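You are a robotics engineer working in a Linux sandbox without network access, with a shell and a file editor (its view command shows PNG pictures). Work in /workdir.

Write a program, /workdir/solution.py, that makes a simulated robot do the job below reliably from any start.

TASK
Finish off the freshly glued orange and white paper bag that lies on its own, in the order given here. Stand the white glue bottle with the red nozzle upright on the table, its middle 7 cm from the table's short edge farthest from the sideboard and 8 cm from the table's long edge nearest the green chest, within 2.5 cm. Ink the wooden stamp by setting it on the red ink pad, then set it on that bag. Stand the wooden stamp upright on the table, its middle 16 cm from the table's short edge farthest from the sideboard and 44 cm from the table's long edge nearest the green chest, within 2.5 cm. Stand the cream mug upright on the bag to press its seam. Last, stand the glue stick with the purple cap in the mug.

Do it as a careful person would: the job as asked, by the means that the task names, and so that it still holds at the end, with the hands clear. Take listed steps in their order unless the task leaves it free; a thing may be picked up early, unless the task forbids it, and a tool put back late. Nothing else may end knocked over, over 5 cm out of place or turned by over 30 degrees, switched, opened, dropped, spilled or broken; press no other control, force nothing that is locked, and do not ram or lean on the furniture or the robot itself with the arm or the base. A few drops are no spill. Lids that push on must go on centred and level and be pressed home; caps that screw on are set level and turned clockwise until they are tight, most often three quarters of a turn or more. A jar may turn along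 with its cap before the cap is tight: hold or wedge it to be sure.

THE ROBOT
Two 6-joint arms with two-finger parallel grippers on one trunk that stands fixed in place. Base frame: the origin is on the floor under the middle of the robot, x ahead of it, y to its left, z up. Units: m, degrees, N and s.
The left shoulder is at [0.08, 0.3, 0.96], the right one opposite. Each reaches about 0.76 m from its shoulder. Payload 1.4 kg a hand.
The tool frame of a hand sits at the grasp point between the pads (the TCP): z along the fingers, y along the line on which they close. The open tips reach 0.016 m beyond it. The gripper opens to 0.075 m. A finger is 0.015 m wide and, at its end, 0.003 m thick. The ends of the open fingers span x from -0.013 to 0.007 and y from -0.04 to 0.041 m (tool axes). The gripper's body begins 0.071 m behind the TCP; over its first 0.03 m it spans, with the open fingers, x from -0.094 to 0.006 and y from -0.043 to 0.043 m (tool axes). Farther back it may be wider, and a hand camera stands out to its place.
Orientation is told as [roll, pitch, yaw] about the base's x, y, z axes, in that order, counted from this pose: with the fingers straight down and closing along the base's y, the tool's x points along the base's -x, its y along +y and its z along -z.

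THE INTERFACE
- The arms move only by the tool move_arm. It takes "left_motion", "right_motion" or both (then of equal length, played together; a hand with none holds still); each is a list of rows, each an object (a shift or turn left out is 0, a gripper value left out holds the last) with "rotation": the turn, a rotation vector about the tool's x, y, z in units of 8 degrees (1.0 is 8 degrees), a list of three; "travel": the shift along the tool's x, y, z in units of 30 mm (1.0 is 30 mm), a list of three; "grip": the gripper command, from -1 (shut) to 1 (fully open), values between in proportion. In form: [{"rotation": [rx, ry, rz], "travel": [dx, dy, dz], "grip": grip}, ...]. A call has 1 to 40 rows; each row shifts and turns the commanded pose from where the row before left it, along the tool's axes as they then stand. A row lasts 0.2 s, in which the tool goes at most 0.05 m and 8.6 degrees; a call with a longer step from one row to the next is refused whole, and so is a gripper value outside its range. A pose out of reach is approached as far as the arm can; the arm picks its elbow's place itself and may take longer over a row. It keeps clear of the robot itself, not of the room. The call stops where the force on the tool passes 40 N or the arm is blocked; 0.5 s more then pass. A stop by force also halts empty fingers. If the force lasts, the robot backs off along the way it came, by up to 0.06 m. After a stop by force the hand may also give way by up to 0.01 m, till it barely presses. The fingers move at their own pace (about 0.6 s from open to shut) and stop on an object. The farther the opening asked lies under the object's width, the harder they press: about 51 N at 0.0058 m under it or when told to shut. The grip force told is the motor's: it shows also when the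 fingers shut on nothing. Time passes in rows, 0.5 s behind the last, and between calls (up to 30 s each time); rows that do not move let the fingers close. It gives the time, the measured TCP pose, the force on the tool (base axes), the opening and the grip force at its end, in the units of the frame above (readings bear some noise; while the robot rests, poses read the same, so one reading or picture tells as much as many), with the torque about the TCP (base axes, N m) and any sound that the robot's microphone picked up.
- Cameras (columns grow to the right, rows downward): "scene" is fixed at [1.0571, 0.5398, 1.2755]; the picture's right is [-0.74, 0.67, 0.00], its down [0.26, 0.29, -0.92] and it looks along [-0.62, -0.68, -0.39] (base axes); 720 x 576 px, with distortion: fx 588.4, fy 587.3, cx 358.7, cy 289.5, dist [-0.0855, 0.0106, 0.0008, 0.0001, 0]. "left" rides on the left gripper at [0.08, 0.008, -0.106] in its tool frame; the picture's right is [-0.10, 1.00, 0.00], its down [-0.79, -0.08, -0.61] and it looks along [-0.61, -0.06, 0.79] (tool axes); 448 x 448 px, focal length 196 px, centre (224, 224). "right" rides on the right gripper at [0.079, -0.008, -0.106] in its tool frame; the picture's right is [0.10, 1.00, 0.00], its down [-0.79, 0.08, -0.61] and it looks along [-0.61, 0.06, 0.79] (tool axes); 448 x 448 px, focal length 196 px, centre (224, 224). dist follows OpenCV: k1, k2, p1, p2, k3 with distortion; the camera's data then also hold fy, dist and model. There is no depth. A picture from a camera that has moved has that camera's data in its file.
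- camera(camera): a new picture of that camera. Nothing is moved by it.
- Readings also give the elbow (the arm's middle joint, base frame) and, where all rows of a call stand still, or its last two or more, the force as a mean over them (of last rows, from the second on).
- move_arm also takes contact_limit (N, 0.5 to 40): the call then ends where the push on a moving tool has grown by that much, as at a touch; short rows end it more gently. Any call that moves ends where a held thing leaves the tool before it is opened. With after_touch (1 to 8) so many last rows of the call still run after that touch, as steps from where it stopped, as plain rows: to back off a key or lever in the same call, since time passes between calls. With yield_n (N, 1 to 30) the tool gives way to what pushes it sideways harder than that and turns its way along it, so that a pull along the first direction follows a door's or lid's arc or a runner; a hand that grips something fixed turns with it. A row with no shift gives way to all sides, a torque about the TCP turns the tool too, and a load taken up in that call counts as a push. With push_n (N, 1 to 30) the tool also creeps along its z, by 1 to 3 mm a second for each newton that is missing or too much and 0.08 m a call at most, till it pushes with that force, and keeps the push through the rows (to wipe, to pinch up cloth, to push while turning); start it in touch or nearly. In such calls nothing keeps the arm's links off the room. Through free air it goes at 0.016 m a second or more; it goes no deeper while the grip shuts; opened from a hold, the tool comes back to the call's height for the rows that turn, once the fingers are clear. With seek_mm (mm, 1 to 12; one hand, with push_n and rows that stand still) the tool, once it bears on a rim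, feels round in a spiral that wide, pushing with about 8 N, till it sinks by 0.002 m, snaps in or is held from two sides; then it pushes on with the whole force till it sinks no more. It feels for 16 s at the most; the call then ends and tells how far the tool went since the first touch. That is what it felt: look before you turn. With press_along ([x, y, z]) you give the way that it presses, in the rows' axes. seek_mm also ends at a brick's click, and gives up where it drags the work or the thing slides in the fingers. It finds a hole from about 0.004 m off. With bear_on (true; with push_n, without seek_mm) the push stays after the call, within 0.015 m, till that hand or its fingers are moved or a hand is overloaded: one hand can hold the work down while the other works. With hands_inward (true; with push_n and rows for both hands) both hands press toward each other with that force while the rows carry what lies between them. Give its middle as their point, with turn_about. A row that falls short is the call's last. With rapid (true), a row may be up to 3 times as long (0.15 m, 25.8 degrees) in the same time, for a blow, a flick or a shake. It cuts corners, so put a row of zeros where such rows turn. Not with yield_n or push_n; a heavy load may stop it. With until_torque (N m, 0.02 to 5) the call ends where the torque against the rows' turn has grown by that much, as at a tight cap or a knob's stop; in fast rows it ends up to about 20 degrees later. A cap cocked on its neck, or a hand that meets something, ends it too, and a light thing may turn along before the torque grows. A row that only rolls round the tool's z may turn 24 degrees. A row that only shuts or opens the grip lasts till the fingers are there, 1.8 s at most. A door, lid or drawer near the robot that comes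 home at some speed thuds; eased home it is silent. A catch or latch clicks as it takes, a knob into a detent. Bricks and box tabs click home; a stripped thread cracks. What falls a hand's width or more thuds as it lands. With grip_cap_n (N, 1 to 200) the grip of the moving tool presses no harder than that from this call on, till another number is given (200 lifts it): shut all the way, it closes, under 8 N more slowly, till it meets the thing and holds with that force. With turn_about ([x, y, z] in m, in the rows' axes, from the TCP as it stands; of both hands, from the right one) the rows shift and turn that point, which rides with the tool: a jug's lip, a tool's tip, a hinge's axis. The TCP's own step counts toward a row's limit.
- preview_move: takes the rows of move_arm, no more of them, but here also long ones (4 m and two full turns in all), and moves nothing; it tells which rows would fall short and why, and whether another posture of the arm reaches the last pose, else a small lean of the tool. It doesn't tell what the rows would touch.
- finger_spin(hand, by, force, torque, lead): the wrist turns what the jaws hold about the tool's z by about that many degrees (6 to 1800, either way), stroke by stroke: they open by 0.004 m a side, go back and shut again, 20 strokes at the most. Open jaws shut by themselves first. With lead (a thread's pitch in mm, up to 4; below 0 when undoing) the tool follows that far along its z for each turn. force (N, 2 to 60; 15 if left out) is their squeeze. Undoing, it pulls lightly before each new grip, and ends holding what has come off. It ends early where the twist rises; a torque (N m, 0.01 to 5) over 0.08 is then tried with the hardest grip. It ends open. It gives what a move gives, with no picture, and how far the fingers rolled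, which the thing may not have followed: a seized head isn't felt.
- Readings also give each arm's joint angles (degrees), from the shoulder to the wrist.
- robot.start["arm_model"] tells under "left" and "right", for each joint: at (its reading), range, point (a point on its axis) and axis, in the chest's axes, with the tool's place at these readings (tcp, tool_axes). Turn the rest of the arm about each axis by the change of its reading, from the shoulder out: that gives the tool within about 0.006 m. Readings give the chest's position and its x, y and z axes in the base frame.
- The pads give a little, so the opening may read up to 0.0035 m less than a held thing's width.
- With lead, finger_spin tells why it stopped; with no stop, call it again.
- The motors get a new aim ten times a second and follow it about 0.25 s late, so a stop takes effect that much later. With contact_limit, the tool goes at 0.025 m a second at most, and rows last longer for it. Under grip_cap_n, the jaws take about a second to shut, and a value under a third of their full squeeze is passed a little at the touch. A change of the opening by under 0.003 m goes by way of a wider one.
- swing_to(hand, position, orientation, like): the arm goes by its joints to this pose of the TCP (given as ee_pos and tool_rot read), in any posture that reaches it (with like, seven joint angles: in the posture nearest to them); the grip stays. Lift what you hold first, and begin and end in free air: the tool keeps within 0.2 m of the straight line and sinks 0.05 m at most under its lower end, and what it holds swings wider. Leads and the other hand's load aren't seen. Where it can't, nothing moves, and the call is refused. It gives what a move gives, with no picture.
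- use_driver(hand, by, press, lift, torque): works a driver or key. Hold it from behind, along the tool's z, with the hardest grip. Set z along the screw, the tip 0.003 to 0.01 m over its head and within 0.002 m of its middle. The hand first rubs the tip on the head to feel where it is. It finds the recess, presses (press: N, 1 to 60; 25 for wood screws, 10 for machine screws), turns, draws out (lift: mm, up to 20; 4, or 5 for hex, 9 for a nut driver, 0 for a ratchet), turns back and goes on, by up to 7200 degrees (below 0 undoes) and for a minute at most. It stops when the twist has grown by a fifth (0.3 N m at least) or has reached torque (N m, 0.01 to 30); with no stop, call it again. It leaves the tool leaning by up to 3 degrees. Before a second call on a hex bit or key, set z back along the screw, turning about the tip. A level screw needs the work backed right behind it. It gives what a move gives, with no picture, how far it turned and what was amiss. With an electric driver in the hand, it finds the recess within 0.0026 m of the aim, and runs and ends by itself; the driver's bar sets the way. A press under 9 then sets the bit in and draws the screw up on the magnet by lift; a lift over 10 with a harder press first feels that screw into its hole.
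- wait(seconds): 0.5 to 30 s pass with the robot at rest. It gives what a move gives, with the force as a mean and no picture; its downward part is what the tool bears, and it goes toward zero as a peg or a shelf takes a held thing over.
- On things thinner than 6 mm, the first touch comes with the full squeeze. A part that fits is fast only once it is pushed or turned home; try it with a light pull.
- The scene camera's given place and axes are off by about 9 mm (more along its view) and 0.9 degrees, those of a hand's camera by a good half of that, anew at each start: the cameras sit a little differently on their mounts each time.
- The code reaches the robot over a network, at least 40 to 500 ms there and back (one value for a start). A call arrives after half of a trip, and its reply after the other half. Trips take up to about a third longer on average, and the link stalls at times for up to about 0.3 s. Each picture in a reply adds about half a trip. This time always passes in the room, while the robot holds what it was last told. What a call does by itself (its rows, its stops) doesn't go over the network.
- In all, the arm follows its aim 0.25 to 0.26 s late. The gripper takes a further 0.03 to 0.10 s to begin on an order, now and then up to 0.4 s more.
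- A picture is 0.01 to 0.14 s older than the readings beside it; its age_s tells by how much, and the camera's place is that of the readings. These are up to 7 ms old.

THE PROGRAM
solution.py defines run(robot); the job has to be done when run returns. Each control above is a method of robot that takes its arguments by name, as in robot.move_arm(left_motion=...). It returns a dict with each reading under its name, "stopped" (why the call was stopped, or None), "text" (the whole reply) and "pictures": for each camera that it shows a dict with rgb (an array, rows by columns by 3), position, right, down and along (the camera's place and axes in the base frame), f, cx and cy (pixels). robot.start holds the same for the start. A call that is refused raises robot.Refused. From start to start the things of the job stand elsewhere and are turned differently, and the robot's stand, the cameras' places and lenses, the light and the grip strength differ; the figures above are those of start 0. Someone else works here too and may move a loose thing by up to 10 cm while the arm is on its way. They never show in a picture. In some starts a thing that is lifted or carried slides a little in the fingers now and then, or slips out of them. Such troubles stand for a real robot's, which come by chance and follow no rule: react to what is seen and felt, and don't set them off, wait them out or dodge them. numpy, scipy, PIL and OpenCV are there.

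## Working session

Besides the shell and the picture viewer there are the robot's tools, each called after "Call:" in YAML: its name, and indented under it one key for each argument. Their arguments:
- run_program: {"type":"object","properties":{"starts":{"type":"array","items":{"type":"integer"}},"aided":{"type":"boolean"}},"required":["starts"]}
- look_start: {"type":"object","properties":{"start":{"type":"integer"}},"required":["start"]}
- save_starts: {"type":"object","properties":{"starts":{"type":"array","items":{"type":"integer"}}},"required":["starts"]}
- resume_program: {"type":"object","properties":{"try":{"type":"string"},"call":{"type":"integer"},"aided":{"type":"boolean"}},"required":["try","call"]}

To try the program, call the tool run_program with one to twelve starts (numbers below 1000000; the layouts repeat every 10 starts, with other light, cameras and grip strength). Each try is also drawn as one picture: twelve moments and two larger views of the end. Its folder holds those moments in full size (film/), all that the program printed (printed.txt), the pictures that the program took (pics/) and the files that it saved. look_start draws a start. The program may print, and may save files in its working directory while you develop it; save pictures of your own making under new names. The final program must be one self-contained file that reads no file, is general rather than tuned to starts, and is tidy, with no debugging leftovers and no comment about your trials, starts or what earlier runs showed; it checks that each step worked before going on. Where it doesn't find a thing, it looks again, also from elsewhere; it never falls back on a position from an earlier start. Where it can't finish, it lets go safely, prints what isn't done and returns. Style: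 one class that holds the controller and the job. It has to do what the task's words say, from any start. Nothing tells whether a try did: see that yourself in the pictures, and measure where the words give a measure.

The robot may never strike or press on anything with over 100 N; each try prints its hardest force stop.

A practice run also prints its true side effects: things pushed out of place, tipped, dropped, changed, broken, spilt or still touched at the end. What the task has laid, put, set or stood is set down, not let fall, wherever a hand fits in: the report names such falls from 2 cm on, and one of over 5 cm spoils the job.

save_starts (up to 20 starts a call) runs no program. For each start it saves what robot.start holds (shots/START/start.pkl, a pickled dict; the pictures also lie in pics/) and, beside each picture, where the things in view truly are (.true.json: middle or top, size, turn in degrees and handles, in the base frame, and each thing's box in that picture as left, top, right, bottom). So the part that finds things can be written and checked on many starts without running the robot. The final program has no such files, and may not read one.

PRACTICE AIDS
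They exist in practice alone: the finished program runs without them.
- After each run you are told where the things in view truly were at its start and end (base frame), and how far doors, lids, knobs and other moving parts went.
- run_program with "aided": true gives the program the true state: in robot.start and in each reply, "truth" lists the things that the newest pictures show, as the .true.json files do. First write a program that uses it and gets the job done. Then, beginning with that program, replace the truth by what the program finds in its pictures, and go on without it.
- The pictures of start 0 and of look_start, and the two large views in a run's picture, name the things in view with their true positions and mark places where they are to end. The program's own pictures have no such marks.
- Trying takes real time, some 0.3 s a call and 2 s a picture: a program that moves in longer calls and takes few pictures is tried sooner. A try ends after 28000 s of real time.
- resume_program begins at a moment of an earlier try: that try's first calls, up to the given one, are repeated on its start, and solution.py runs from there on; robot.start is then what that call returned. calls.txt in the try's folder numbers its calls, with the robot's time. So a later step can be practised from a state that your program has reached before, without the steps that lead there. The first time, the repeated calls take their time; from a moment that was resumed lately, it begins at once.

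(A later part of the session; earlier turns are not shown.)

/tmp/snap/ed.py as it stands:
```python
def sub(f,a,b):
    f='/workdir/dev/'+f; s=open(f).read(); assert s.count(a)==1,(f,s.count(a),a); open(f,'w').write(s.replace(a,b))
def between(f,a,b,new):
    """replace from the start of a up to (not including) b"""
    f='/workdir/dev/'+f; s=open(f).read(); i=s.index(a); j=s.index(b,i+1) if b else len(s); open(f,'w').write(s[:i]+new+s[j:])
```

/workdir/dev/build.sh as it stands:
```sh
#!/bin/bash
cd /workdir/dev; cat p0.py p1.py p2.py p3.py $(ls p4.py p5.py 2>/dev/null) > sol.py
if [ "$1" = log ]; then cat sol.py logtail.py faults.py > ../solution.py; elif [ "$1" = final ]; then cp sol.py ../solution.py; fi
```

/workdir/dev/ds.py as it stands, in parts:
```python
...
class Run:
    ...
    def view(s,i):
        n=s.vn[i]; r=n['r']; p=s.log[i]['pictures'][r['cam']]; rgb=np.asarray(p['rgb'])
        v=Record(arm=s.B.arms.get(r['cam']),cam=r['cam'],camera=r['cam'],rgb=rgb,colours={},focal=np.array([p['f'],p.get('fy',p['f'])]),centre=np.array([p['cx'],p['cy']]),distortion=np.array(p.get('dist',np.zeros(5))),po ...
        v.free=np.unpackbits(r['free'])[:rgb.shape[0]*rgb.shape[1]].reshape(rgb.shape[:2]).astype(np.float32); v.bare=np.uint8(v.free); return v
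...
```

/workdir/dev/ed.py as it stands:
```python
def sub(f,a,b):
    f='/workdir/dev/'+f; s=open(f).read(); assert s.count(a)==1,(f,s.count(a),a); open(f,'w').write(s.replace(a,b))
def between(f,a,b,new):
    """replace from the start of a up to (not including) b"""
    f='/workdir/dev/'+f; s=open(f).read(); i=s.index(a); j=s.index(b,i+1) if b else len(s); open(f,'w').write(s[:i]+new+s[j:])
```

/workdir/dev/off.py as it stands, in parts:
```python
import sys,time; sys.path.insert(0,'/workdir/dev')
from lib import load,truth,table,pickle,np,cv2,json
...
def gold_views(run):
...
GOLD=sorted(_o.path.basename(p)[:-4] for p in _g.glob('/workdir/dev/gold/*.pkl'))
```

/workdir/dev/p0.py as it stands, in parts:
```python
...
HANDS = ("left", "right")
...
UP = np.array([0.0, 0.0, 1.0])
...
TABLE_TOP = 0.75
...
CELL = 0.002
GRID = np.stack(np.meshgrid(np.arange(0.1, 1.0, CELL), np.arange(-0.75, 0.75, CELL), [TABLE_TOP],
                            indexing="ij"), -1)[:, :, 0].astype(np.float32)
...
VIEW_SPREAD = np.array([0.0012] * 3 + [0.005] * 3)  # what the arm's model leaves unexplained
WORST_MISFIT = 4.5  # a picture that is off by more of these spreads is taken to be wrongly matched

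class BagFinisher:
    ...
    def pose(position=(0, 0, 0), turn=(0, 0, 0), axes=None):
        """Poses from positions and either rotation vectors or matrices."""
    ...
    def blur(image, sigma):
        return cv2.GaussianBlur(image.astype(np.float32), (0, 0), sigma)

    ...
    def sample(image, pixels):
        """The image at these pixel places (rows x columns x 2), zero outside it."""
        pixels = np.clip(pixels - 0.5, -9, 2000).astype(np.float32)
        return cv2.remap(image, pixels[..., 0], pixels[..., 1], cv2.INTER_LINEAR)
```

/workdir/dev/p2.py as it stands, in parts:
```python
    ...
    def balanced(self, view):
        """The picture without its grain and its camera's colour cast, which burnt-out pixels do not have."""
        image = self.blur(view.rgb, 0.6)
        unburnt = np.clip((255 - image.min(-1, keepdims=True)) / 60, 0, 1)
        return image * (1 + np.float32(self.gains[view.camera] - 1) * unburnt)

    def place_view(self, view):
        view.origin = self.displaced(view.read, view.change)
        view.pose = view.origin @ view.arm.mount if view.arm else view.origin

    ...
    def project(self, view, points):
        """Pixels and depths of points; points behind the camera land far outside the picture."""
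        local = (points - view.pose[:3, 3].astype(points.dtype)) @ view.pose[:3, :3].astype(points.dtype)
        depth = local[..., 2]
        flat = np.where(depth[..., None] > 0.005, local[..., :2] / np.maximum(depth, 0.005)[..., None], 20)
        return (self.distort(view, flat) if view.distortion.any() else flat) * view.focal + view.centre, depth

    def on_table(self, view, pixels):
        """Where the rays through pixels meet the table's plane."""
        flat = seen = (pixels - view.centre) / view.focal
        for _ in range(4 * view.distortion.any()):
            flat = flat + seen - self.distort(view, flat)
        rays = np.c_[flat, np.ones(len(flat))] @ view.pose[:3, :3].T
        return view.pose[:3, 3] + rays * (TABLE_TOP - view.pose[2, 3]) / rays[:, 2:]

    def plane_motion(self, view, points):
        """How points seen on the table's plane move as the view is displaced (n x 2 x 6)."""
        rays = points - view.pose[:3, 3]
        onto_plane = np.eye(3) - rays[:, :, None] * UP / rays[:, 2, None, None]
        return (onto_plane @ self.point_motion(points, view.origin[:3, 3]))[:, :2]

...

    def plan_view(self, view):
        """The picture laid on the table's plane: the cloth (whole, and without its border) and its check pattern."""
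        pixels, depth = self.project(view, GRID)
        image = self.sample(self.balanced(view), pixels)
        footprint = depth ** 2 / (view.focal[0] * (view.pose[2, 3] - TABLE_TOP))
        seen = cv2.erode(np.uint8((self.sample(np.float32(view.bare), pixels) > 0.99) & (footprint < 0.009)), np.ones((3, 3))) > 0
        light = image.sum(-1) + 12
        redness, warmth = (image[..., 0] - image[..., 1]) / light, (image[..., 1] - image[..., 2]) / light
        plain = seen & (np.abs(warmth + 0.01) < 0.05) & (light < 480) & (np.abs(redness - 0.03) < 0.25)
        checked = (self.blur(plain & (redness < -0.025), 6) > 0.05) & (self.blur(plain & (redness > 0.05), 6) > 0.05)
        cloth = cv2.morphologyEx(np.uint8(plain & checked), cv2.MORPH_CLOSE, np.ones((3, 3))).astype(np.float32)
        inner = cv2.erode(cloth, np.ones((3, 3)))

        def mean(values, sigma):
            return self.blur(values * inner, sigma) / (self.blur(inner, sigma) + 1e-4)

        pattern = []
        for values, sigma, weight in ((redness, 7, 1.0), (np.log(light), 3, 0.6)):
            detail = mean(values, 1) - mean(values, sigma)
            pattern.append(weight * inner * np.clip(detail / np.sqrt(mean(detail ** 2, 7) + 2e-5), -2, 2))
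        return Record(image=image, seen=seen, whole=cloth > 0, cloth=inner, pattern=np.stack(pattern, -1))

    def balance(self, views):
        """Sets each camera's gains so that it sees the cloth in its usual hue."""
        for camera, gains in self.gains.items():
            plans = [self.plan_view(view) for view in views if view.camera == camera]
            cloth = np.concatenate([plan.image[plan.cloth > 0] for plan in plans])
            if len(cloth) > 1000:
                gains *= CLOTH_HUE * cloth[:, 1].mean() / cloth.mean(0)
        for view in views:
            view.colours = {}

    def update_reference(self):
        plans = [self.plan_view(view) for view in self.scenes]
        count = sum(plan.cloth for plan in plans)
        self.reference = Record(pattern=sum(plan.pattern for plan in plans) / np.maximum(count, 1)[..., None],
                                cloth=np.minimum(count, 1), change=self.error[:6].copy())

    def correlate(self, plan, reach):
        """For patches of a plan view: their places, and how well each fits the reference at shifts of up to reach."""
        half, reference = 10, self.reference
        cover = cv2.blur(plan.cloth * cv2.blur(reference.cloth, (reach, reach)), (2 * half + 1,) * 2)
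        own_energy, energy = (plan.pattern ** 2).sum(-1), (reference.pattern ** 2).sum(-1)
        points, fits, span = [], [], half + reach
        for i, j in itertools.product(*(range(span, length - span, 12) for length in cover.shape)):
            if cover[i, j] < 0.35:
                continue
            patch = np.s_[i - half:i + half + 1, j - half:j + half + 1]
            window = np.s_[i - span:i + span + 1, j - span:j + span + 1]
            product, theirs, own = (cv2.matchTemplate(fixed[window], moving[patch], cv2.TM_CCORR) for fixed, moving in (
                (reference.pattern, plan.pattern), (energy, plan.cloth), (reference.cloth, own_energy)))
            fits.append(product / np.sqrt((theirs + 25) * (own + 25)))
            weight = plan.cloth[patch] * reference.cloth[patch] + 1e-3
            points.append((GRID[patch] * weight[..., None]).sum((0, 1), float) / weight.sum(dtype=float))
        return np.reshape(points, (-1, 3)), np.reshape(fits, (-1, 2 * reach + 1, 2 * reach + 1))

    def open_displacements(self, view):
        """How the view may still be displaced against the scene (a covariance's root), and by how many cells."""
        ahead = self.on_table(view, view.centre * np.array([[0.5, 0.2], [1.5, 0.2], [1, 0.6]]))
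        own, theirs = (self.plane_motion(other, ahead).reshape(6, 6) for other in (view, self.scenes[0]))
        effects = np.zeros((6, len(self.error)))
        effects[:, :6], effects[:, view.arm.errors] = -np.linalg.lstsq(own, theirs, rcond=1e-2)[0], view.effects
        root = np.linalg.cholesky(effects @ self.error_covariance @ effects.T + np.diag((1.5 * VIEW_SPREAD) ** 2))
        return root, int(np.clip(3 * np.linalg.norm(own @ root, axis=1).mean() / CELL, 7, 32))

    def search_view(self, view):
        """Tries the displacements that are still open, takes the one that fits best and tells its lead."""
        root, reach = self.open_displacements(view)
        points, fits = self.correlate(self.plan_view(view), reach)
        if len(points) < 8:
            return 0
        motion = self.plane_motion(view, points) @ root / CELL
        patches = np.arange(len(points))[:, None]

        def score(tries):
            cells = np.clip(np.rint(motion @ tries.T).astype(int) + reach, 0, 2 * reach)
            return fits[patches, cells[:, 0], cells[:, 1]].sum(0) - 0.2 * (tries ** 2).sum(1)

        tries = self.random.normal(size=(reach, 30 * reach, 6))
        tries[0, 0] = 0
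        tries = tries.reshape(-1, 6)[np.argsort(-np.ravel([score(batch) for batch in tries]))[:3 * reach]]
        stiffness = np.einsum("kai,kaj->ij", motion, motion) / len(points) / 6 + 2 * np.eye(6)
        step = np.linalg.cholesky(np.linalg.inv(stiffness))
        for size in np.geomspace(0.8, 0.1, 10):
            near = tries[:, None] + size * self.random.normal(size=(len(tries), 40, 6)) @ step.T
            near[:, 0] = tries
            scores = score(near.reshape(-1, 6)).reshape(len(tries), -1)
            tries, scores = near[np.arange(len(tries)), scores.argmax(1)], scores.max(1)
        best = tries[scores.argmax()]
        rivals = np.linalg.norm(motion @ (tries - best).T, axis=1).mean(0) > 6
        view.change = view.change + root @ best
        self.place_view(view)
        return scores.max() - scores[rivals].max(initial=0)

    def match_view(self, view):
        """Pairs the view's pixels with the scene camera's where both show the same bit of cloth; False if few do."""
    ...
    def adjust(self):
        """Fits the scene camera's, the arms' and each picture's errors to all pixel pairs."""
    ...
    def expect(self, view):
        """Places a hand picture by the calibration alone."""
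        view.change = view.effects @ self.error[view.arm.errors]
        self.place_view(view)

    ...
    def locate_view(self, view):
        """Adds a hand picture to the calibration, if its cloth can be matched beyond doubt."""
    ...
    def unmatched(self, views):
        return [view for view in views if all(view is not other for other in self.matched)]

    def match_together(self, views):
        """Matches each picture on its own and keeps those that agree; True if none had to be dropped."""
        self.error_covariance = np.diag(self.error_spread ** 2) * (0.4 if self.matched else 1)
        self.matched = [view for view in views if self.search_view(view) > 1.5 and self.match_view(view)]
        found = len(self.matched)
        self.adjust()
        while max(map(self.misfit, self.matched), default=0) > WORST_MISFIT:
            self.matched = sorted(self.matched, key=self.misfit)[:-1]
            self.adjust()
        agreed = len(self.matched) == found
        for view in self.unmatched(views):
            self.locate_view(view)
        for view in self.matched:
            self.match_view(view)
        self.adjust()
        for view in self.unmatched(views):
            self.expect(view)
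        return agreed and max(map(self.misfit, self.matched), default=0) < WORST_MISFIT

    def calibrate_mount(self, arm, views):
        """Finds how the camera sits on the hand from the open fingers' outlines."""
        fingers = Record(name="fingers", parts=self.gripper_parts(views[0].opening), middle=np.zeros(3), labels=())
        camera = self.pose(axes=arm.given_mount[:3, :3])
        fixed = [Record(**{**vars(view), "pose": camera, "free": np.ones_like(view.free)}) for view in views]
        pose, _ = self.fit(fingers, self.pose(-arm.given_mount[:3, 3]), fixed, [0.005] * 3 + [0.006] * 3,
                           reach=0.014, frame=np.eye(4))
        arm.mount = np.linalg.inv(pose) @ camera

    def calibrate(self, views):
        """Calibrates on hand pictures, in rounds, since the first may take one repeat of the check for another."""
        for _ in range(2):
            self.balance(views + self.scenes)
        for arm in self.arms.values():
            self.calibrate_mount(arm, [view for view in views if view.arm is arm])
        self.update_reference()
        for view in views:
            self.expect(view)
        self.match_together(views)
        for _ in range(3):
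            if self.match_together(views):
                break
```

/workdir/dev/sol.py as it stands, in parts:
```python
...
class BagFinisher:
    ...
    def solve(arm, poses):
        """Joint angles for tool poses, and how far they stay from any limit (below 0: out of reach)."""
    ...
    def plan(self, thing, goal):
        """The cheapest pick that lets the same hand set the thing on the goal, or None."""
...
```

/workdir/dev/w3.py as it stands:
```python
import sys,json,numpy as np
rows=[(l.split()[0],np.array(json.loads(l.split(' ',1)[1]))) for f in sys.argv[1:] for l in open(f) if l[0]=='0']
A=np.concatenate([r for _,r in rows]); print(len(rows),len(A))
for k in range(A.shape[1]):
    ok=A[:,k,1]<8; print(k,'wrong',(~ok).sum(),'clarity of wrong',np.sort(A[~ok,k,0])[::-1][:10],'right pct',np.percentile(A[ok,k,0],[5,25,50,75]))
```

```bash
cd /workdir; export OMP_NUM_THREADS=1 OPENBLAS_NUM_THREADS=1; cat > dev/w7.py <<'EOF'
from off import *
run=sys.argv[1]
B,V,G=gold_views(run); B.random=np.random.default_rng(int(sys.argv[2]))
B.calibrate(V); R=B.reference
print(run,B.scenes[0].pose[:3,3],B.error[:6]*1000,G['error'][:6]*1000,np.linalg.norm(B.error/B.error_spread))
B.error_covariance=np.diag(B.error_spread**2)*.4
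for k,(v,pairs) in enumerate(zip(V,G['pairs'])):
    if pairs is None: continue
    root,reach=B.open_displacements(v); P,F=B.correlate(B.plan_view(v),reach); M=B.plane_motion(v,P)/CELL
    def sc(c):
        cells=np.clip(np.rint(M@c).astype(int)+reach,0,2*reach); return round(float(F[np.arange(len(P)),cells[:,0],cells[:,1]].sum()),1)
    th=B.on_table(B.scenes[0],pairs[1]); own=B.on_table(v,pairs[0]); c=np.linalg.lstsq(B.plane_motion(v,own).reshape(-1,6),(th-own)[:,:2].ravel(),rcond=None)[0]
    i,j=np.unravel_index(F.sum(0).argmax(),F.shape[1:])
    Fm=np.array([cv2.dilate(f,np.ones((5,5))) for f in F]).sum(0); i2,j2=np.unravel_index(Fm.argmax(),Fm.shape)
    print(k,'reach',reach,'n',len(P),'now',sc(0*c),'true',sc(c),'sigma',np.linalg.norm(np.linalg.solve(root,c)).round(1),'shift',(th-own).mean(0)[:2]*1000,'+-',(th-own).std(0)[:2]*1000,'best transl',(i-reach)*2,(j-reach)*2,'loose',(i2-reach)*2,(j2-reach)*2,Fm.max().round(1),Fm[reach,reach].round(1))
EOF
(timeout 200 python dev/w7.py 007_start100 3 > /tmp/a.txt 2>&1 &); timeout 200 python dev/w7.py 011_start205 3; sleep 4; cat /tmp/a.txt
```

```text
011_start205 [ 1.3 -0.2  1.1] [ 25.7 -14.   -6.8   3.5  15.   -0.2] [ -9.7 -15.   -5.9   3.7  15.1  -0.9] 5.424440644088135
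0 reach 32 n 22 now 16.8 true 16.6 sigma 2.2 shift [39.2 -0.7] +- [0.9 0.4] best transl 40 0 loose 36 -4 17.4 17.1
1 reach 32 n 28 now 20.9 true 20.9 sigma 2.5 shift [38.8 -0.8] +- [1.  0.4] best transl 0 0 loose -2 -2 21.3 21.3
2 reach 32 n 15 now 10.2 true 11.4 sigma 2.2 shift [39.6  0. ] +- [0.5 0.5] best transl 40 0 loose 36 -2 11.5 10.9
3 reach 32 n 30 now 22.3 true 19.0 sigma 4.0 shift [39.1  0.1] +- [0.4 0.7] best transl 0 0 loose -2 -2 22.8 22.8
4 reach 32 n 60 now 43.6 true 35.9 sigma 2.8 shift [39.2 -0.8] +- [0.4 0.7] best transl 0 0 loose -2 -2 45.6 45.6
5 reach 31 n 61 now 44.7 true 42.5 sigma 2.4 shift [39.4 -0.6] +- [0.5 0.5] best transl 0 0 loose -2 -2 46.9 46.9
6 reach 31 n 28 now 20.3 true 21.8 sigma 3.4 shift [39.7 -0.8] +- [1.  0.4] best transl 40 0 loose 38 -4 22.0 20.4
7 reach 31 n 36 now 25.0 true 22.0 sigma 4.4 shift [40. -1.] +- [0.5 0.6] best transl 0 0 loose -2 0 26.7 26.7
8 reach 32 n 55 now 40.6 true 35.2 sigma 2.8 shift [39.9 -0.7] +- [0.4 0.6] best transl 0 0 loose -2 0 42.6 42.6
9 reach 30 n 56 now 41.0 true 38.7 sigma 2.1 shift [39.4 -0.9] +- [0.7 0.4] best transl 0 0 loose -2 -2 42.9 42.9
007_start100 [ 0.9 -0.8  1.1] [-19.2   1.7 -12.   18.3  16.3  -3.8] [-7.7 -4.1 -2.5 18.6 15.1 -4.5] 6.997616245579043
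0 reach 32 n 13 now -1.7 true 8.7 sigma 2.2 shift [ 27.2 -35. ] +- [3.2 3. ] best transl 30 -34 loose 28 2 10.0 2.9
1 reach 25 n 39 now 31.8 true 31.8 sigma 0.2 shift [0.1 0. ] +- [0.4 0.4] best transl 0 0 loose -2 -4 31.8 31.8
2 reach 32 n 22 now 0.1 true 16.3 sigma 2.2 shift [ 23.9 -40.1] +- [4.2 7.4] best transl 24 4 loose 26 -10 13.0 5.6
3 reach 32 n 54 now 33.4 true 37.1 sigma 2.2 shift [  1.2 -39.4] +- [0.9 1.2] best transl 2 -40 loose -2 -36 38.0 36.1
4 reach 32 n 94 now 66.8 true 63.0 sigma 3.0 shift [  0.4 -38.8] +- [0.5 0.9] best transl 0 0 loose -2 0 68.7 68.7
5 reach 32 n 75 now 56.3 true 52.5 sigma 3.4 shift [  0.  -38.5] +- [0.7 0.6] best transl 0 0 loose -2 -2 57.5 57.5
6 reach 26 n 32 now 27.2 true 27.2 sigma 0.1 shift [0. 0.] +- [0.3 0.3] best transl 0 0 loose -4 -4 27.2 27.2
7 reach 30 n 117 now 88.9 true 88.9 sigma 0.2 shift [-0. -0.] +- [0.5 0.6] best transl 0 0 loose -2 2 89.3 89.3
8 reach 32 n 75 now 59.2 true 59.2 sigma 0.0 shift [-0.1  0. ] +- [0.5 0.7] best transl 0 0 loose -2 -2 59.4 59.4
9 reach 29 n 48 now 37.9 true 37.9 sigma 0.1 shift [-0.1 -0.1] +- [0.4 0.6] best transl 0 0 loose -2 -2 37.9 37.9
```

```bash
cd /workdir; export OMP_NUM_THREADS=1 OPENBLAS_NUM_THREADS=1; cat > dev/w8.py <<'EOF'
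from off import *
B,V,G=gold_views('008_start101'); B.calibrate(V)
G.update(pairs=[None if B.unmatched([v]) else v.pairs for v in V],error=B.error); pickle.dump(G,open('dev/gold/008_start101.pkl','wb')); print(B.error[22:]*1000)
EOF
timeout 100 python dev/w8.py
cat >> dev/off.py <<'EOF'
def gold_state(run):
    B,V,G=gold_views(run); B.gains=G['gains']; B.error=G['error'].copy()
    for h in HANDS: B.arms[h].mount=G['mounts'][h]
    for v in B.scenes: v.change=B.error[:6].copy(); B.place_view(v)
    for v,p in zip(V,G['pairs']):
        B.expect(v)
        if p is not None: v.pairs=p; B.matched.append(v)
    B.update_reference(); B.adjust(); return B,V,G
EOF
cat > dev/w9.py <<'EOF'
from off import *
def hp(B,L,k,s): k=np.float32(k); return np.float32(k*(L-B.blur(L*k,s)/(B.blur(k,s)+1e-4)))
def cues(B,v):
    p=B.plan_view(v); im=p.image; light=im.sum(-1)+12; red,warm=(im[...,0]-im[...,1])/light,(im[...,1]-im[...,2])/light
    plain=p.seen&(np.abs(warm+.01)<.05)&(light<480)&(np.abs(red-.03)<.25); other=p.seen&~plain&(light>90)&~p.whole
    L=np.float32(p.whole)-other; k=L!=0
    out=[hp(B,L,k,3),hp(B,L,k,6),hp(B,np.float32(p.whole)*2-1,p.seen,3)]
    # contrast-normalised detail of everything but the cloth
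    ch=[]
    for val in (np.log(light),4*warm,4*red):
        d=hp(B,B.blur(val,1),cv2.erode(np.uint8(p.seen),np.ones((5,5))),3); ch.append(d)
    d=np.stack(ch,-1)*(1-cv2.erode(p.cloth,np.ones((3,3))))[...,None]
    out.append(np.float32(d/np.sqrt(B.blur((d**2).sum(-1),4)+.05**2)[...,None]*.5))
    out.append(np.float32(np.clip(d/.15,-1,1)*.5))
    return out
R=24
for run in GOLD[int(sys.argv[1])::int(sys.argv[2])]:
    B,V,G=gold_state(run); S=cues(B,B.scenes[1]); yaw=np.pi/4*(run[-1]=='1'); c,s=np.cos(yaw),np.sin(yaw)
    lat=[np.rint((np.array([[c,-s],[s,c]])@(a,b))*19.7).astype(int) for a in(-1,0,1) for b in(-1,0,1) if a or b]; R=32
    res=[]
    for v in V:
        if B.unmatched([v]): res.append(np.zeros((5,9))); continue
        row=[]
        for a,b in zip(S,cues(B,v)):
            F=cv2.dilate(cv2.matchTemplate(a,np.ascontiguousarray(b[R:-R,R:-R]),cv2.TM_CCORR),np.ones((3,3)))
            row.append([F[R,R]]+[F[R+i,R+j] for i,j in lat])
        res.append(np.array(row)/144)
    print(run,json.dumps(np.round(res,2).tolist()),flush=True)
EOF
(timeout 300 python dev/w9.py 0 2 > /tmp/w9a.txt 2>&1 &); timeout 300 python dev/w9.py 1 2 > /tmp/w9b.txt 2>&1; sleep 6; cat > dev/w10.py <<'EOF'
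import json,numpy as np
np.set_printoptions(precision=2,suppress=True,linewidth=200)
rows=[(l.split()[0],np.array(json.loads(l.split(' ',1)[1]))) for f in ('/tmp/w9a.txt','/tmp/w9b.txt') for l in open(f) if l[0]=='0']
A=np.array([r for _,r in rows]); print(A.shape)
for k in range(A.shape[2]):
    X=A[:,:,k]; m=(X[...,0]-X[...,1:].max(-1))[X[...,0]!=0]
    arm=np.stack([X[:,[0,2,3,4,5]].sum(1),X[:,[1,6,7,8,9]].sum(1)],1); ma=arm[...,0]-arm[...,1:].max(-1)
    print(k,'view margin neg',(m<0).sum(),len(m),np.percentile(m,[0,2,10,50]),'arm',np.sort(ma.ravel())[:6],np.median(ma),[rows[i//2][0] for i in np.argsort(ma.ravel())[:3]])
EOF
python dev/w10.py; grep -v '^0' /tmp/w9a.txt | head
```

```text
[ 5.6  4.3 -1.7 -9.2 45.8 -3.9  0.2  0.   2.  -1.6 -0.1  1.6  0.2  2.2  1.8 -0.9]
(50, 10, 5, 9)
0 view margin neg 154 490 [-1.47 -0.84 -0.28  0.22] arm [-2.12 -1.03 -0.42 -0.38 -0.35 -0.07] 1.864999908953905 ['007_start108', '005_start1', '010_start1031']
1 view margin neg 108 493 [-3.57 -2.11 -0.92  1.29] arm [-2.72 -2.42  0.32  0.38  0.39  1.05] 8.869999849237502 ['007_start104', '007_start108', '008_start103']
2 view margin neg 138 493 [-1.32 -0.67 -0.37  0.46] arm [-1.05 -0.66 -0.52 -0.34 -0.24 -0.1 ] 2.9950000196695328 ['006_start7', '005_start16', '007_start108']
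3 view margin neg 153 492 [-6.35 -3.14 -1.32  1.03] arm [-7.04 -3.62 -3.12 -0.75  0.53  0.55] 8.419999852776527 ['007_start108', '008_start114', '005_start3']
4 view margin neg 178 493 [-6.36 -3.54 -1.7   0.76] arm [-11.96  -6.43  -4.57  -1.77  -0.45   0.28] 7.125000059604645 ['007_start108', '005_start3', '008_start114']
```

```bash
cd /workdir; export OMP_NUM_THREADS=1 OPENBLAS_NUM_THREADS=1; cat > dev/w11.py <<'EOF'
from off import *
exec(open('dev/w9.py').read().split('R=24')[0].split('\n',1)[1])
B,V,G=gold_state(sys.argv[1]); ims=[]; ks=[int(x) for x in sys.argv[2:]]
S=cues(B,B.scenes[1]); sp=B.plan_view(B.scenes[1]); print(B.scenes[1].pose[:3,3])
g=lambda pl:np.uint8(np.clip((pl.image/255)**.7*255,0,255)*pl.seen[...,None])[...,::-1]
top=[g(sp)]+[g(B.plan_view(V[k])) for k in ks]
bot=[np.uint8(np.dstack([np.abs(S[1])*255]*3).clip(0,255))]+[np.uint8(np.dstack([0*S[1],np.abs(cues(B,V[k])[1])*255,np.abs(S[1])*255]).clip(0,255)) for k in ks]
cv2.imwrite('dev/a.png',np.vstack([np.hstack([x[20:420,130:630] for x in r]) for r in (top,bot)]))
import json
for f in ('/tmp/w9a.txt','/tmp/w9b.txt'):
    for l in open(f):
        if l.startswith(sys.argv[1]+' '): print(np.array(json.loads(l.split(' ',1)[1]))[:,1])
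EOF
timeout 100 python dev/w11.py 007_start108 3 5 9
```

```text
[ 1.3 -0.7  1.2]
[[ 2.8 -0.1  0.5  1.4  0.5  0.2  0.3  0.7  0.2]
 [ 2.2 -0.3  1.4 -0.3  0.4 -0.3  0.5  1.5 -0.3]
 [ 2.3  0.2  0.4  1.1 -0.1 -0.5 -0.   0.9  0. ]
 [ 0.9 -0.   0.   0.9 -0.2  0.2 -0.3  0.2  0.9]
 [ 0.8 -0.1 -0.   3.7 -0.4  0.5  0.   0.2 -0. ]
 [ 3.5 -0.1 -0.4  5.7  1.5  1.6  0.6  2.   0.1]
 [ 2.7  0.   0.1 -0.6  0.5 -0.6  0.3  1.8 -0.9]
 [ 2.1  0.9  1.6  0.9  0.1  0.2  0.3  1.   0.7]
 [ 0.8 -0.2 -0.   1.7 -0.1  0.1  0.5  0.8  0.2]
 [ 2.5 -0.2 -0.5  0.1  1.2  0.8  0.5  0.6  0.3]]
```

View /workdir/dev/a.png

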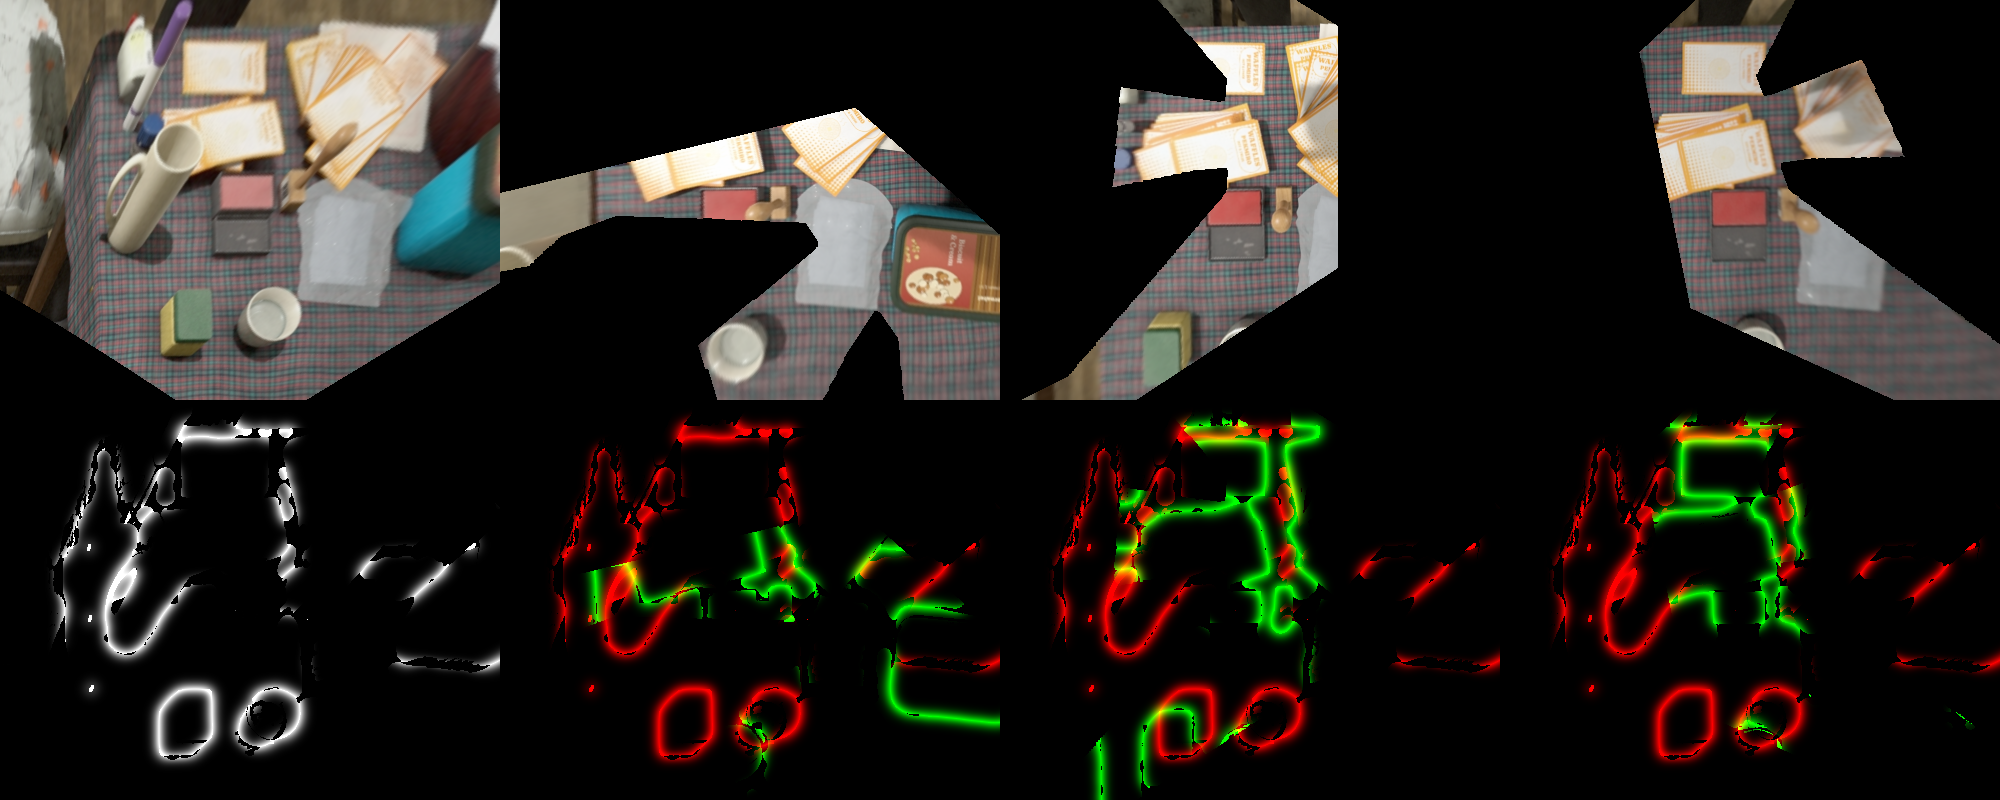

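```bash
cd /workdir; export OMP_NUM_THREADS=1 OPENBLAS_NUM_THREADS=1; python - <<'EOF'
s=open('/workdir/dev/w9.py').read()
a=s.index("    L=np.float32"); b=s.index("R=24")
s=s[:a]+'''    paper=np.float32(~plain&(light>300)&(warm>-.02)&(red<.2))*2-1
    soft=np.clip((np.log(light)-np.log(np.median(light[p.cloth>0]) if p.cloth.any() else 200)-.35)/.4,0,1)*2-1
    return [hp(B,paper,p.seen,4),hp(B,paper,p.seen,8),hp(B,paper,p.seen,14),hp(B,soft,p.seen,4),hp(B,soft,p.seen,8)]
'''+s[b:]
open('/workdir/dev/w9.py','w').write(s)
EOF
(timeout 300 python dev/w9.py 0 2 > /tmp/w9a.txt 2>&1 &); timeout 300 python dev/w9.py 1 2 > /tmp/w9b.txt 2>&1; sleep 6; python dev/w10.py; grep -v '^0' /tmp/w9a.txt | head
```

```text
(50, 10, 5, 9)
0 view margin neg 173 493 [-4.46 -2.08 -1.13  0.74] arm [-0.32  0.98  1.2   1.28  1.55  1.61] 6.819999858736992 ['010_start1031', '005_start11', '008_start105']
1 view margin neg 164 492 [-11.4   -6.73  -3.51   2.91] arm [-2.47 -2.23 -0.32  0.92  1.41  1.88] 20.074999514967203 ['005_start11', '009_start131', '008_start105']
2 view margin neg 199 492 [-22.22 -15.42  -9.07   3.81] arm [-22.9  -21.29 -11.41 -10.59  -9.63  -8.48] 28.79500025510788 ['005_start11', '009_start131', '008_start101']
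3 view margin neg 104 492 [-2.44 -1.45 -0.54  1.43] arm [0.95 2.17 2.22 2.56 3.3  3.36] 9.255000011995435 ['008_start114', '008_start101', '010_start1031']
4 view margin neg 135 492 [-7.69 -5.97 -2.71  3.58] arm [-2.93  2.02  4.89  5.33  6.35  6.46] 23.854999780654907 ['005_start11', '009_start131', '008_start114']
```

```bash
cd /workdir; export OMP_NUM_THREADS=1 OPENBLAS_NUM_THREADS=1; python - <<'EOF'
s=open('/workdir/dev/w9.py').read()
a=s.index("def cues"); b=s.index("R=24")
s=s[:a]+'''def cues(B,v):
    p=B.plan_view(v); bal=B.balanced(v); out=[]
    base=np.log(np.median(p.image.sum(-1)[p.cloth>0]+12) if p.cloth.any() else 200)
    for h in (.002,.005,.009):
        px=B.project(v,GRID+np.float32(h*UP))[0]; im=B.sample(bal,px); seen=p.seen&(B.sample(np.float32(v.bare),px)>.99)
        light=im.sum(-1)+12; warm=(im[...,1]-im[...,2])/light
        soft=np.clip((np.log(light)-base-.35)/.4,0,1)*2-1
        out+=[hp(B,soft,seen,2.5),hp(B,soft,seen,4)]
        orange=np.clip((im[...,0]-im[...,2])/light/.2,0,1)*np.clip(warm/.04,0,1)*(soft+1)
        out+=[hp(B,orange,seen,4)]
    return out
'''+s[b:]
s=s.replace("np.zeros((5,9))","np.zeros((9,9))")
open('/workdir/dev/w9.py','w').write(s)
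s=open('/workdir/dev/w10.py').read()
s=s.replace("np.median(ma),","np.median(ma).round(1),'rel',np.sort((ma/arm[...,0]).ravel())[:4],")
open('/workdir/dev/w10.py','w').write(s)
EOF
(timeout 500 python dev/w9.py 0 2 > /tmp/w9a.txt 2>&1 &); timeout 500 python dev/w9.py 1 2 > /tmp/w9b.txt 2>&1; sleep 6; python dev/w10.py; grep -v '^0' /tmp/w9a.txt | head
```

```text
(50, 10, 9, 9)
0 view margin neg 72 493 [-0.77 -0.44 -0.11  0.8 ] arm [1.06 1.19 1.46 1.48 1.51 1.55] 5.0 rel [0.12 0.31 0.32 0.37] ['008_start101', '005_start11', '005_start1']
1 view margin neg 84 492 [-1.7  -1.28 -0.37  1.65] arm [0.95 2.62 2.81 2.95 3.29 3.63] 10.5 rel [0.05 0.26 0.28 0.3 ] ['005_start11', '008_start101', '008_start114']
2 view margin neg 171 492 [-7.1  -2.87 -1.51  0.81] arm [-4.28 -3.19 -2.57 -0.28 -0.13 -0.11] 7.3 rel [-0.26 -0.16 -0.13 -0.05] ['007_start108', '008_start105', '005_start3']
3 view margin neg 157 492 [-1.59 -0.7  -0.36  0.22] arm [-1.65 -1.39 -0.89 -0.77 -0.77 -0.74] 2.0 rel [-1.91 -1.43 -1.12 -0.77] ['008_start106', '005_start11', '010_start1000']
4 view margin neg 114 492 [-2.87 -1.55 -0.62  0.91] arm [-2.   -1.   -0.55  0.17  0.2   0.42] 6.5 rel [-0.28 -0.14 -0.1   0.02] ['005_start11', '008_start105', '008_start106']
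5 view margin neg 208 491 [-6.43 -2.99 -1.36  0.34] arm [-6.88 -3.74 -3.01 -2.87 -2.8  -2.56] 5.0 rel [-1.09 -1.02 -0.67 -0.61] ['011_start205', '005_start16', '010_start1031']
6 view margin neg 251 485 [-1.2  -1.02 -0.64 -0.03] arm [-2.62 -2.62 -2.52 -2.43 -2.41 -2.31] 0.5 rel [-9.   -3.89 -2.4  -2.13] ['011_start200', '010_start2302', '008_start109']
7 view margin neg 247 492 [-2.67 -2.06 -1.38 -0.01] arm [-8.21 -7.37 -6.39 -6.24 -6.22 -5.85] 1.5 rel [-44.43  -7.58  -6.45  -6.41] ['008_start109', '009_start107', '011_start208']
8 view margin neg 265 491 [-3.81 -2.7  -1.49 -0.1 ] arm [-7.03 -6.08 -5.88 -5.76 -5.66 -5.27] 1.2 rel [-52.36 -35.76  -5.3   -4.37] ['011_start205', '008_start109', '009_start107']
```

```bash
cd /workdir; export OMP_NUM_THREADS=1 OPENBLAS_NUM_THREADS=1; python - <<'EOF'
import sys; sys.path.insert(0,'dev')
from ed import *
between('p2.py','    def plan_view(self, view):','    def balance(self','''    def plan_view(self, view):
        """The picture laid on the table's plane: the cloth, its check pattern and the edges of the papers on it."""
        pixels, depth = self.project(view, GRID)
        image = self.sample(self.balanced(view), pixels)
        sharp = depth ** 2 / (view.focal[0] * (view.pose[2, 3] - TABLE_TOP)) < 0.009
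        seen = cv2.erode(np.uint8((self.sample(np.float32(view.bare), pixels) > 0.99) & sharp), np.ones((3, 3))) > 0
        light = image.sum(-1) + 12
        redness, warmth = (image[..., 0] - image[..., 1]) / light, (image[..., 1] - image[..., 2]) / light
        plain = seen & (np.abs(warmth + 0.01) < 0.05) & (light < 480) & (np.abs(redness - 0.03) < 0.25)
        checked = (self.blur(plain & (redness < -0.025), 6) > 0.05) & (self.blur(plain & (redness > 0.05), 6) > 0.05)
        whole = cv2.morphologyEx(np.uint8(plain & checked), cv2.MORPH_CLOSE, np.ones((3, 3)))
        cloth = np.float32(cv2.erode(whole, np.ones((3, 3))))

        def mean(values, sigma, where=cloth):
            return self.blur(values * where, sigma) / (self.blur(where, sigma) + 1e-4)

        pattern = []
        for values, sigma, weight in ((redness, 7, 1.0), (np.log(light), 3, 0.6)):
            detail = mean(values, 1) - mean(values, sigma)
            pattern.append(weight * cloth * np.clip(detail / np.sqrt(mean(detail ** 2, 7) + 2e-5), -2, 2))
        paper = np.clip(5 * np.log(light / (np.median(light[cloth > 0]) if cloth.any() else 200)) - 2.75, -1, 1)
        return Record(image=image, seen=seen, whole=whole > 0, cloth=cloth, pattern=np.stack(pattern, -1),
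                      edges=np.float32(seen * (paper - mean(paper, 2.5, seen))))

''')
between('p2.py','    def update_reference(self):','    def open_displacements','''    def update_reference(self):
        plans = [self.plan_view(view) for view in self.scenes]
        count, seen = sum(plan.cloth for plan in plans), sum(np.float32(plan.seen) for plan in plans)
        self.reference = Record(pattern=sum(plan.pattern for plan in plans) / np.maximum(count, 1)[..., None],
                                edges=sum(plan.edges for plan in plans) / np.maximum(seen, 1),
                                cloth=np.minimum(count, 1), change=self.error[:6].copy())

    def correlate(self, plan, reach, edge_weight=0):
        """For patches of a plan view: their places, and how well each fits the reference at shifts of up to reach.

        The check repeats; the papers' edges tell which repeat is the right one.
        """
        half, reference = 10, self.reference
        size, span = (2 * half + 1,) * 2, half + reach
        cover = cv2.blur(plan.cloth * cv2.blur(reference.cloth, (reach, reach)), size)
        telling = (cover > 0.35) | (edge_weight * cv2.blur(plan.edges ** 2, size) > 0.15)
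        own_energy, energy = (plan.pattern ** 2).sum(-1), (reference.pattern ** 2).sum(-1)
        layers = ((reference.pattern, plan.pattern), (energy, plan.cloth), (reference.cloth, own_energy),
                  (reference.edges, plan.edges / np.prod(size, dtype=np.float32)))
        points, fits = [], []
        for i, j in itertools.product(*(range(span, length - span, 12) for length in cover.shape)):
            if telling[i, j]:
                patch, window = (np.s_[i - far:i + far + 1, j - far:j + far + 1] for far in (half, span))
                check, theirs, own, edges = (cv2.matchTemplate(fixed[window], moving[patch], cv2.TM_CCORR)
                                             for fixed, moving in layers)
                fits.append(check / np.sqrt((theirs + 25) * (own + 25)) + edge_weight * edges)
                weight = plan.cloth[patch] * reference.cloth[patch] + 1e-3
                points.append((GRID[patch] * weight[..., None]).sum((0, 1), float) / weight.sum(dtype=float))
        return np.reshape(points, (-1, 3)), np.reshape(fits, (-1, 2 * reach + 1, 2 * reach + 1))

''')
sub('p2.py','points, fits = self.correlate(self.plan_view(view), reach)\n        if len','points, fits = self.correlate(self.plan_view(view), reach, EDGE_WEIGHT)\n        if len')
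sub('p0.py','WORST_MISFIT =','EDGE_WEIGHT = 12  # of the papers\' edges against the check pattern\nWORST_MISFIT =')
EOF
dev/build.sh
cat > dev/w12.py <<'EOF'
# recovery from forced aliasing: per-view round-2 search from a state aliased by one period
from off import *
import sol
for k,run in list(enumerate(GOLD))[int(sys.argv[1])::int(sys.argv[2])]:
    B,V,G=gold_state(run); rng=np.random.default_rng(k); yaw=np.pi/4*(run[-1]=='1')+rng.integers(4)*np.pi/2
    sh=.0394*np.array([np.cos(yaw),np.sin(yaw),0]); B.error_covariance=np.diag(B.error_spread**2)*.4; out=[]
    for v,p in zip(V,G['pairs']):
        if p is None: continue
        c0=v.change.copy(); c0[:3]+=sh; row=[]
        for w in (6,12,24,48):
            sol.EDGE_WEIGHT=w; v.change=c0.copy(); B.place_view(v); cl=B.search_view(v)
            row.append((round(float(cl),1),round(1000*np.median(np.linalg.norm(B.on_table(v,p[0])-B.on_table(B.scenes[0],p[1]),axis=1)))))
        out.append(row)
    print(run,json.dumps(out),flush=True)
EOF
(timeout 500 python dev/w12.py 0 4 > /tmp/w2a.txt 2>&1 &) ; timeout 500 python dev/w12.py 2 4 > /tmp/w2b.txt 2>&1; sleep 15; python dev/w3.py /tmp/w2a.txt /tmp/w2b.txt;  python - <<'EOF'
import json,numpy as np
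for f in ('/tmp/w2a.txt','/tmp/w2b.txt'):
    for l in open(f):
        if l[0]!='0': print(l); continue
        r=np.array(json.loads(l.split(' ',1)[1]))
        print(l.split()[0].ljust(14),'  '.join(''.join('.' if d<8 else 'X' if c>4 else 'x' for c,d in r[:,k]) for k in range(r.shape[1])))
EOF
```

```text
23 225
0 wrong 14 clarity of wrong [115.3 114.3  44.2  19.1  17.4  15.6   6.5   3.8   2.    1.7] right pct [ 3.5   8.9  15.   22.35]
1 wrong 13 clarity of wrong [117.9  48.5  21.4  20.   13.2   6.2   5.7   4.6   3.1   2.2] right pct [ 4.765 12.575 19.2   29.15 ]
2 wrong 14 clarity of wrong [121.6 117.3  24.9  14.2  10.3   6.4   6.2   4.9   4.5   2.6] right pct [ 4.35 15.   25.8  39.9 ]
3 wrong 23 clarity of wrong [147.   22.9  14.8  13.1  12.7  10.4   9.9   8.3   8.2   7. ] right pct [ 4.905 17.625 32.2   57.85 ]
005_start0     ..........  ..........  ..........  ..........
005_start2     ..........  ..........  .X........  .X.X......
005_start8     .......X..  .......X..  ....X..X..  ....X..X..
007_start102   .......X..  ..........  ..........  ..........
008_start103   x..x......  x..X......  X..X......  x..X......
008_start110   ..........  ..........  ..........  ..........
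009_start107   ..........  ..........  ..........  X.........
009_start124   ..........  ..........  ..........  .......X..
010_start1013  ..........  ....X.....  ....X.....  ...XX.....
010_start2106  ..........  ..........  ..........  ...X......
011_start201   .x.......  .x.......  .x..x....  .x..X....
005_start11    .........  .........  .........  ....x....
005_start4     ..........  ..........  ..........  ..........
006_start7     ..........  ..........  ..........  ..........
007_start108   ..........  ..........  ..........  ..........
008_start106   ..........  ..........  ..........  x.........
008_start118   ..........  ........X.  ..........  ..........
009_start117   ..........  ..........  ..........  ..........
009_start131   ..X.X...  ..X.X...  ........  ...X....
010_start1031  ....x....  ....x....  ....x....  ....x....
010_start2302  .x........  ..........  .x........  .X........
011_start203   .......XX.  .......X..  .......X..  ........X.
011_start208   X......xx.  X......xx.  X......Xx.  X..X...Xx.
```

```bash
cd /workdir; export OMP_NUM_THREADS=1 OPENBLAS_NUM_THREADS=1; python - <<'EOF'
import sys; sys.path.insert(0,'dev')
from ed import *
between('p2.py','    def match_together(self, views):','    def calibrate_mount(self','''    def reconcile(self, views):
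        """Drops the matched pictures that the others contradict, and matches the rest by what those tell."""
        self.adjust()
        while max(map(self.misfit, self.matched), default=0) > WORST_MISFIT:
            self.matched = sorted(self.matched, key=self.misfit)[:-1]
            self.adjust()
        for view in self.unmatched(views):
            self.locate_view(view)
        for view in self.matched:
            self.match_view(view)
        self.adjust()
        for view in self.unmatched(views):
            self.expect(view)

    def undo_slip(self, arm):
        """Shifts an arm's pictures together if they fit better a whole repeat of the check away; True if so."""
        reach, views = 30, [view for view in self.matched if view.arm is arm]
        total = np.zeros((2 * reach + 1,) * 2)
        for view in views:
            total += self.correlate(self.plan_view(view), reach, 4 * EDGE_WEIGHT)[1].sum(0)
        slip = np.array(np.unravel_index(total.argmax(), total.shape)) - reach
        if np.abs(slip).max() < 6 or total.max() < total[reach, reach] + 5:
            return False
        for view in views:
            view.change[:2] += CELL * slip
            self.place_view(view)
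        self.matched = [view for view in self.matched if view.arm is not arm or self.match_view(view)]
        return True

''')
between('p2.py','    def calibrate(self, views):',None,'''    def calibrate(self, views):
        """Calibrates on hand pictures; it takes rounds, since one repeat of the check may be taken for another."""
        for _ in range(2):
            self.balance(views + self.scenes)
        for arm in self.arms.values():
            self.calibrate_mount(arm, [view for view in views if view.arm is arm])
        self.update_reference()
        for view in views:
            self.expect(view)
        for doubt in (1, 0.6):
            self.error_covariance = doubt * np.diag(self.error_spread ** 2)
            self.matched = [view for view in views if self.search_view(view) > 1.5 and self.match_view(view)]
            self.reconcile(views)
        for _ in range(3):
            if not any([self.undo_slip(arm) for arm in self.arms.values()]):
                break
            self.reconcile(views)
''')
sub('p0.py','EDGE_WEIGHT = 12','EDGE_WEIGHT = 10')
EOF
dev/build.sh
cat > dev/w5.py <<'EOF'
# calibration benchmark: w5.py first step seed stress force
from off import *
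import resource
seed,stress,force=int(sys.argv[3]),float(sys.argv[4]),int(sys.argv[5])
for k,run in enumerate(GOLD[int(sys.argv[1])::int(sys.argv[2])] if len(sys.argv)<7 else sys.argv[6:]):
    B,V,G=gold_views(run); B.random=np.random.default_rng([seed,k]); t0=time.time()
    if stress:
        B.error=stress*B.random.normal(size=len(B.error))*B.error_spread
        for v in B.scenes: v.change=B.error[:6].copy(); B.place_view(v)
    def state():
        return ''.join('-' if p is None else ('.' if np.median(np.linalg.norm(B.on_table(v,p[0])-B.on_table(B.scenes[0],p[1]),axis=1))<.008 else 'X') if not B.unmatched([v]) else 'u' for v,p in zip(V,G['pairs']))
    mt=B.reconcile; hist=[]
    def m(views):
        mt(views); hist.append(state())
        if force and len(hist)==2:
            yaw=np.pi/4*(run[-1]=='1')+B.random.integers(4)*np.pi/2; who=[('left',),('right',),HANDS][k%3]
            for v in B.matched:
                if v.camera in who: v.change[:2]+=.0394*np.array([np.cos(yaw),np.sin(yaw)]); B.place_view(v)
            B.matched=[v for v in B.matched if B.match_view(v)]; mt(views); hist.append('>'+state())
    B.reconcile=m
    B.calibrate(V)
    print('BAD' if 'X' in hist[-1] else 'ok ',run.ljust(14),*hist,len(B.matched),round(max(map(B.misfit,B.matched)),1),round(time.time()-t0),resource.getrusage(resource.RUSAGE_SELF).ru_maxrss//1024,flush=True)
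EOF
cp dev/*.py /tmp/snap/; sed -i "s#sys.path.insert(0,'/workdir/dev')#sys.path.insert(0,'/tmp/snap')#" /tmp/snap/off.py; (python /tmp/snap/w5.py 0 1 5 0 1 > /tmp/w5a.txt 2>&1 &) ; python /tmp/snap/w5.py 0 1 6 0.8 0 > /tmp/w5b.txt 2>&1; while pgrep -f snap/w5.py' '0 >/dev/null; do sleep 5; done; echo done
```

```text
Still running in the background as job /tmp/bash_jobs.1000/77f10e2e7bde (pid 7765).
```

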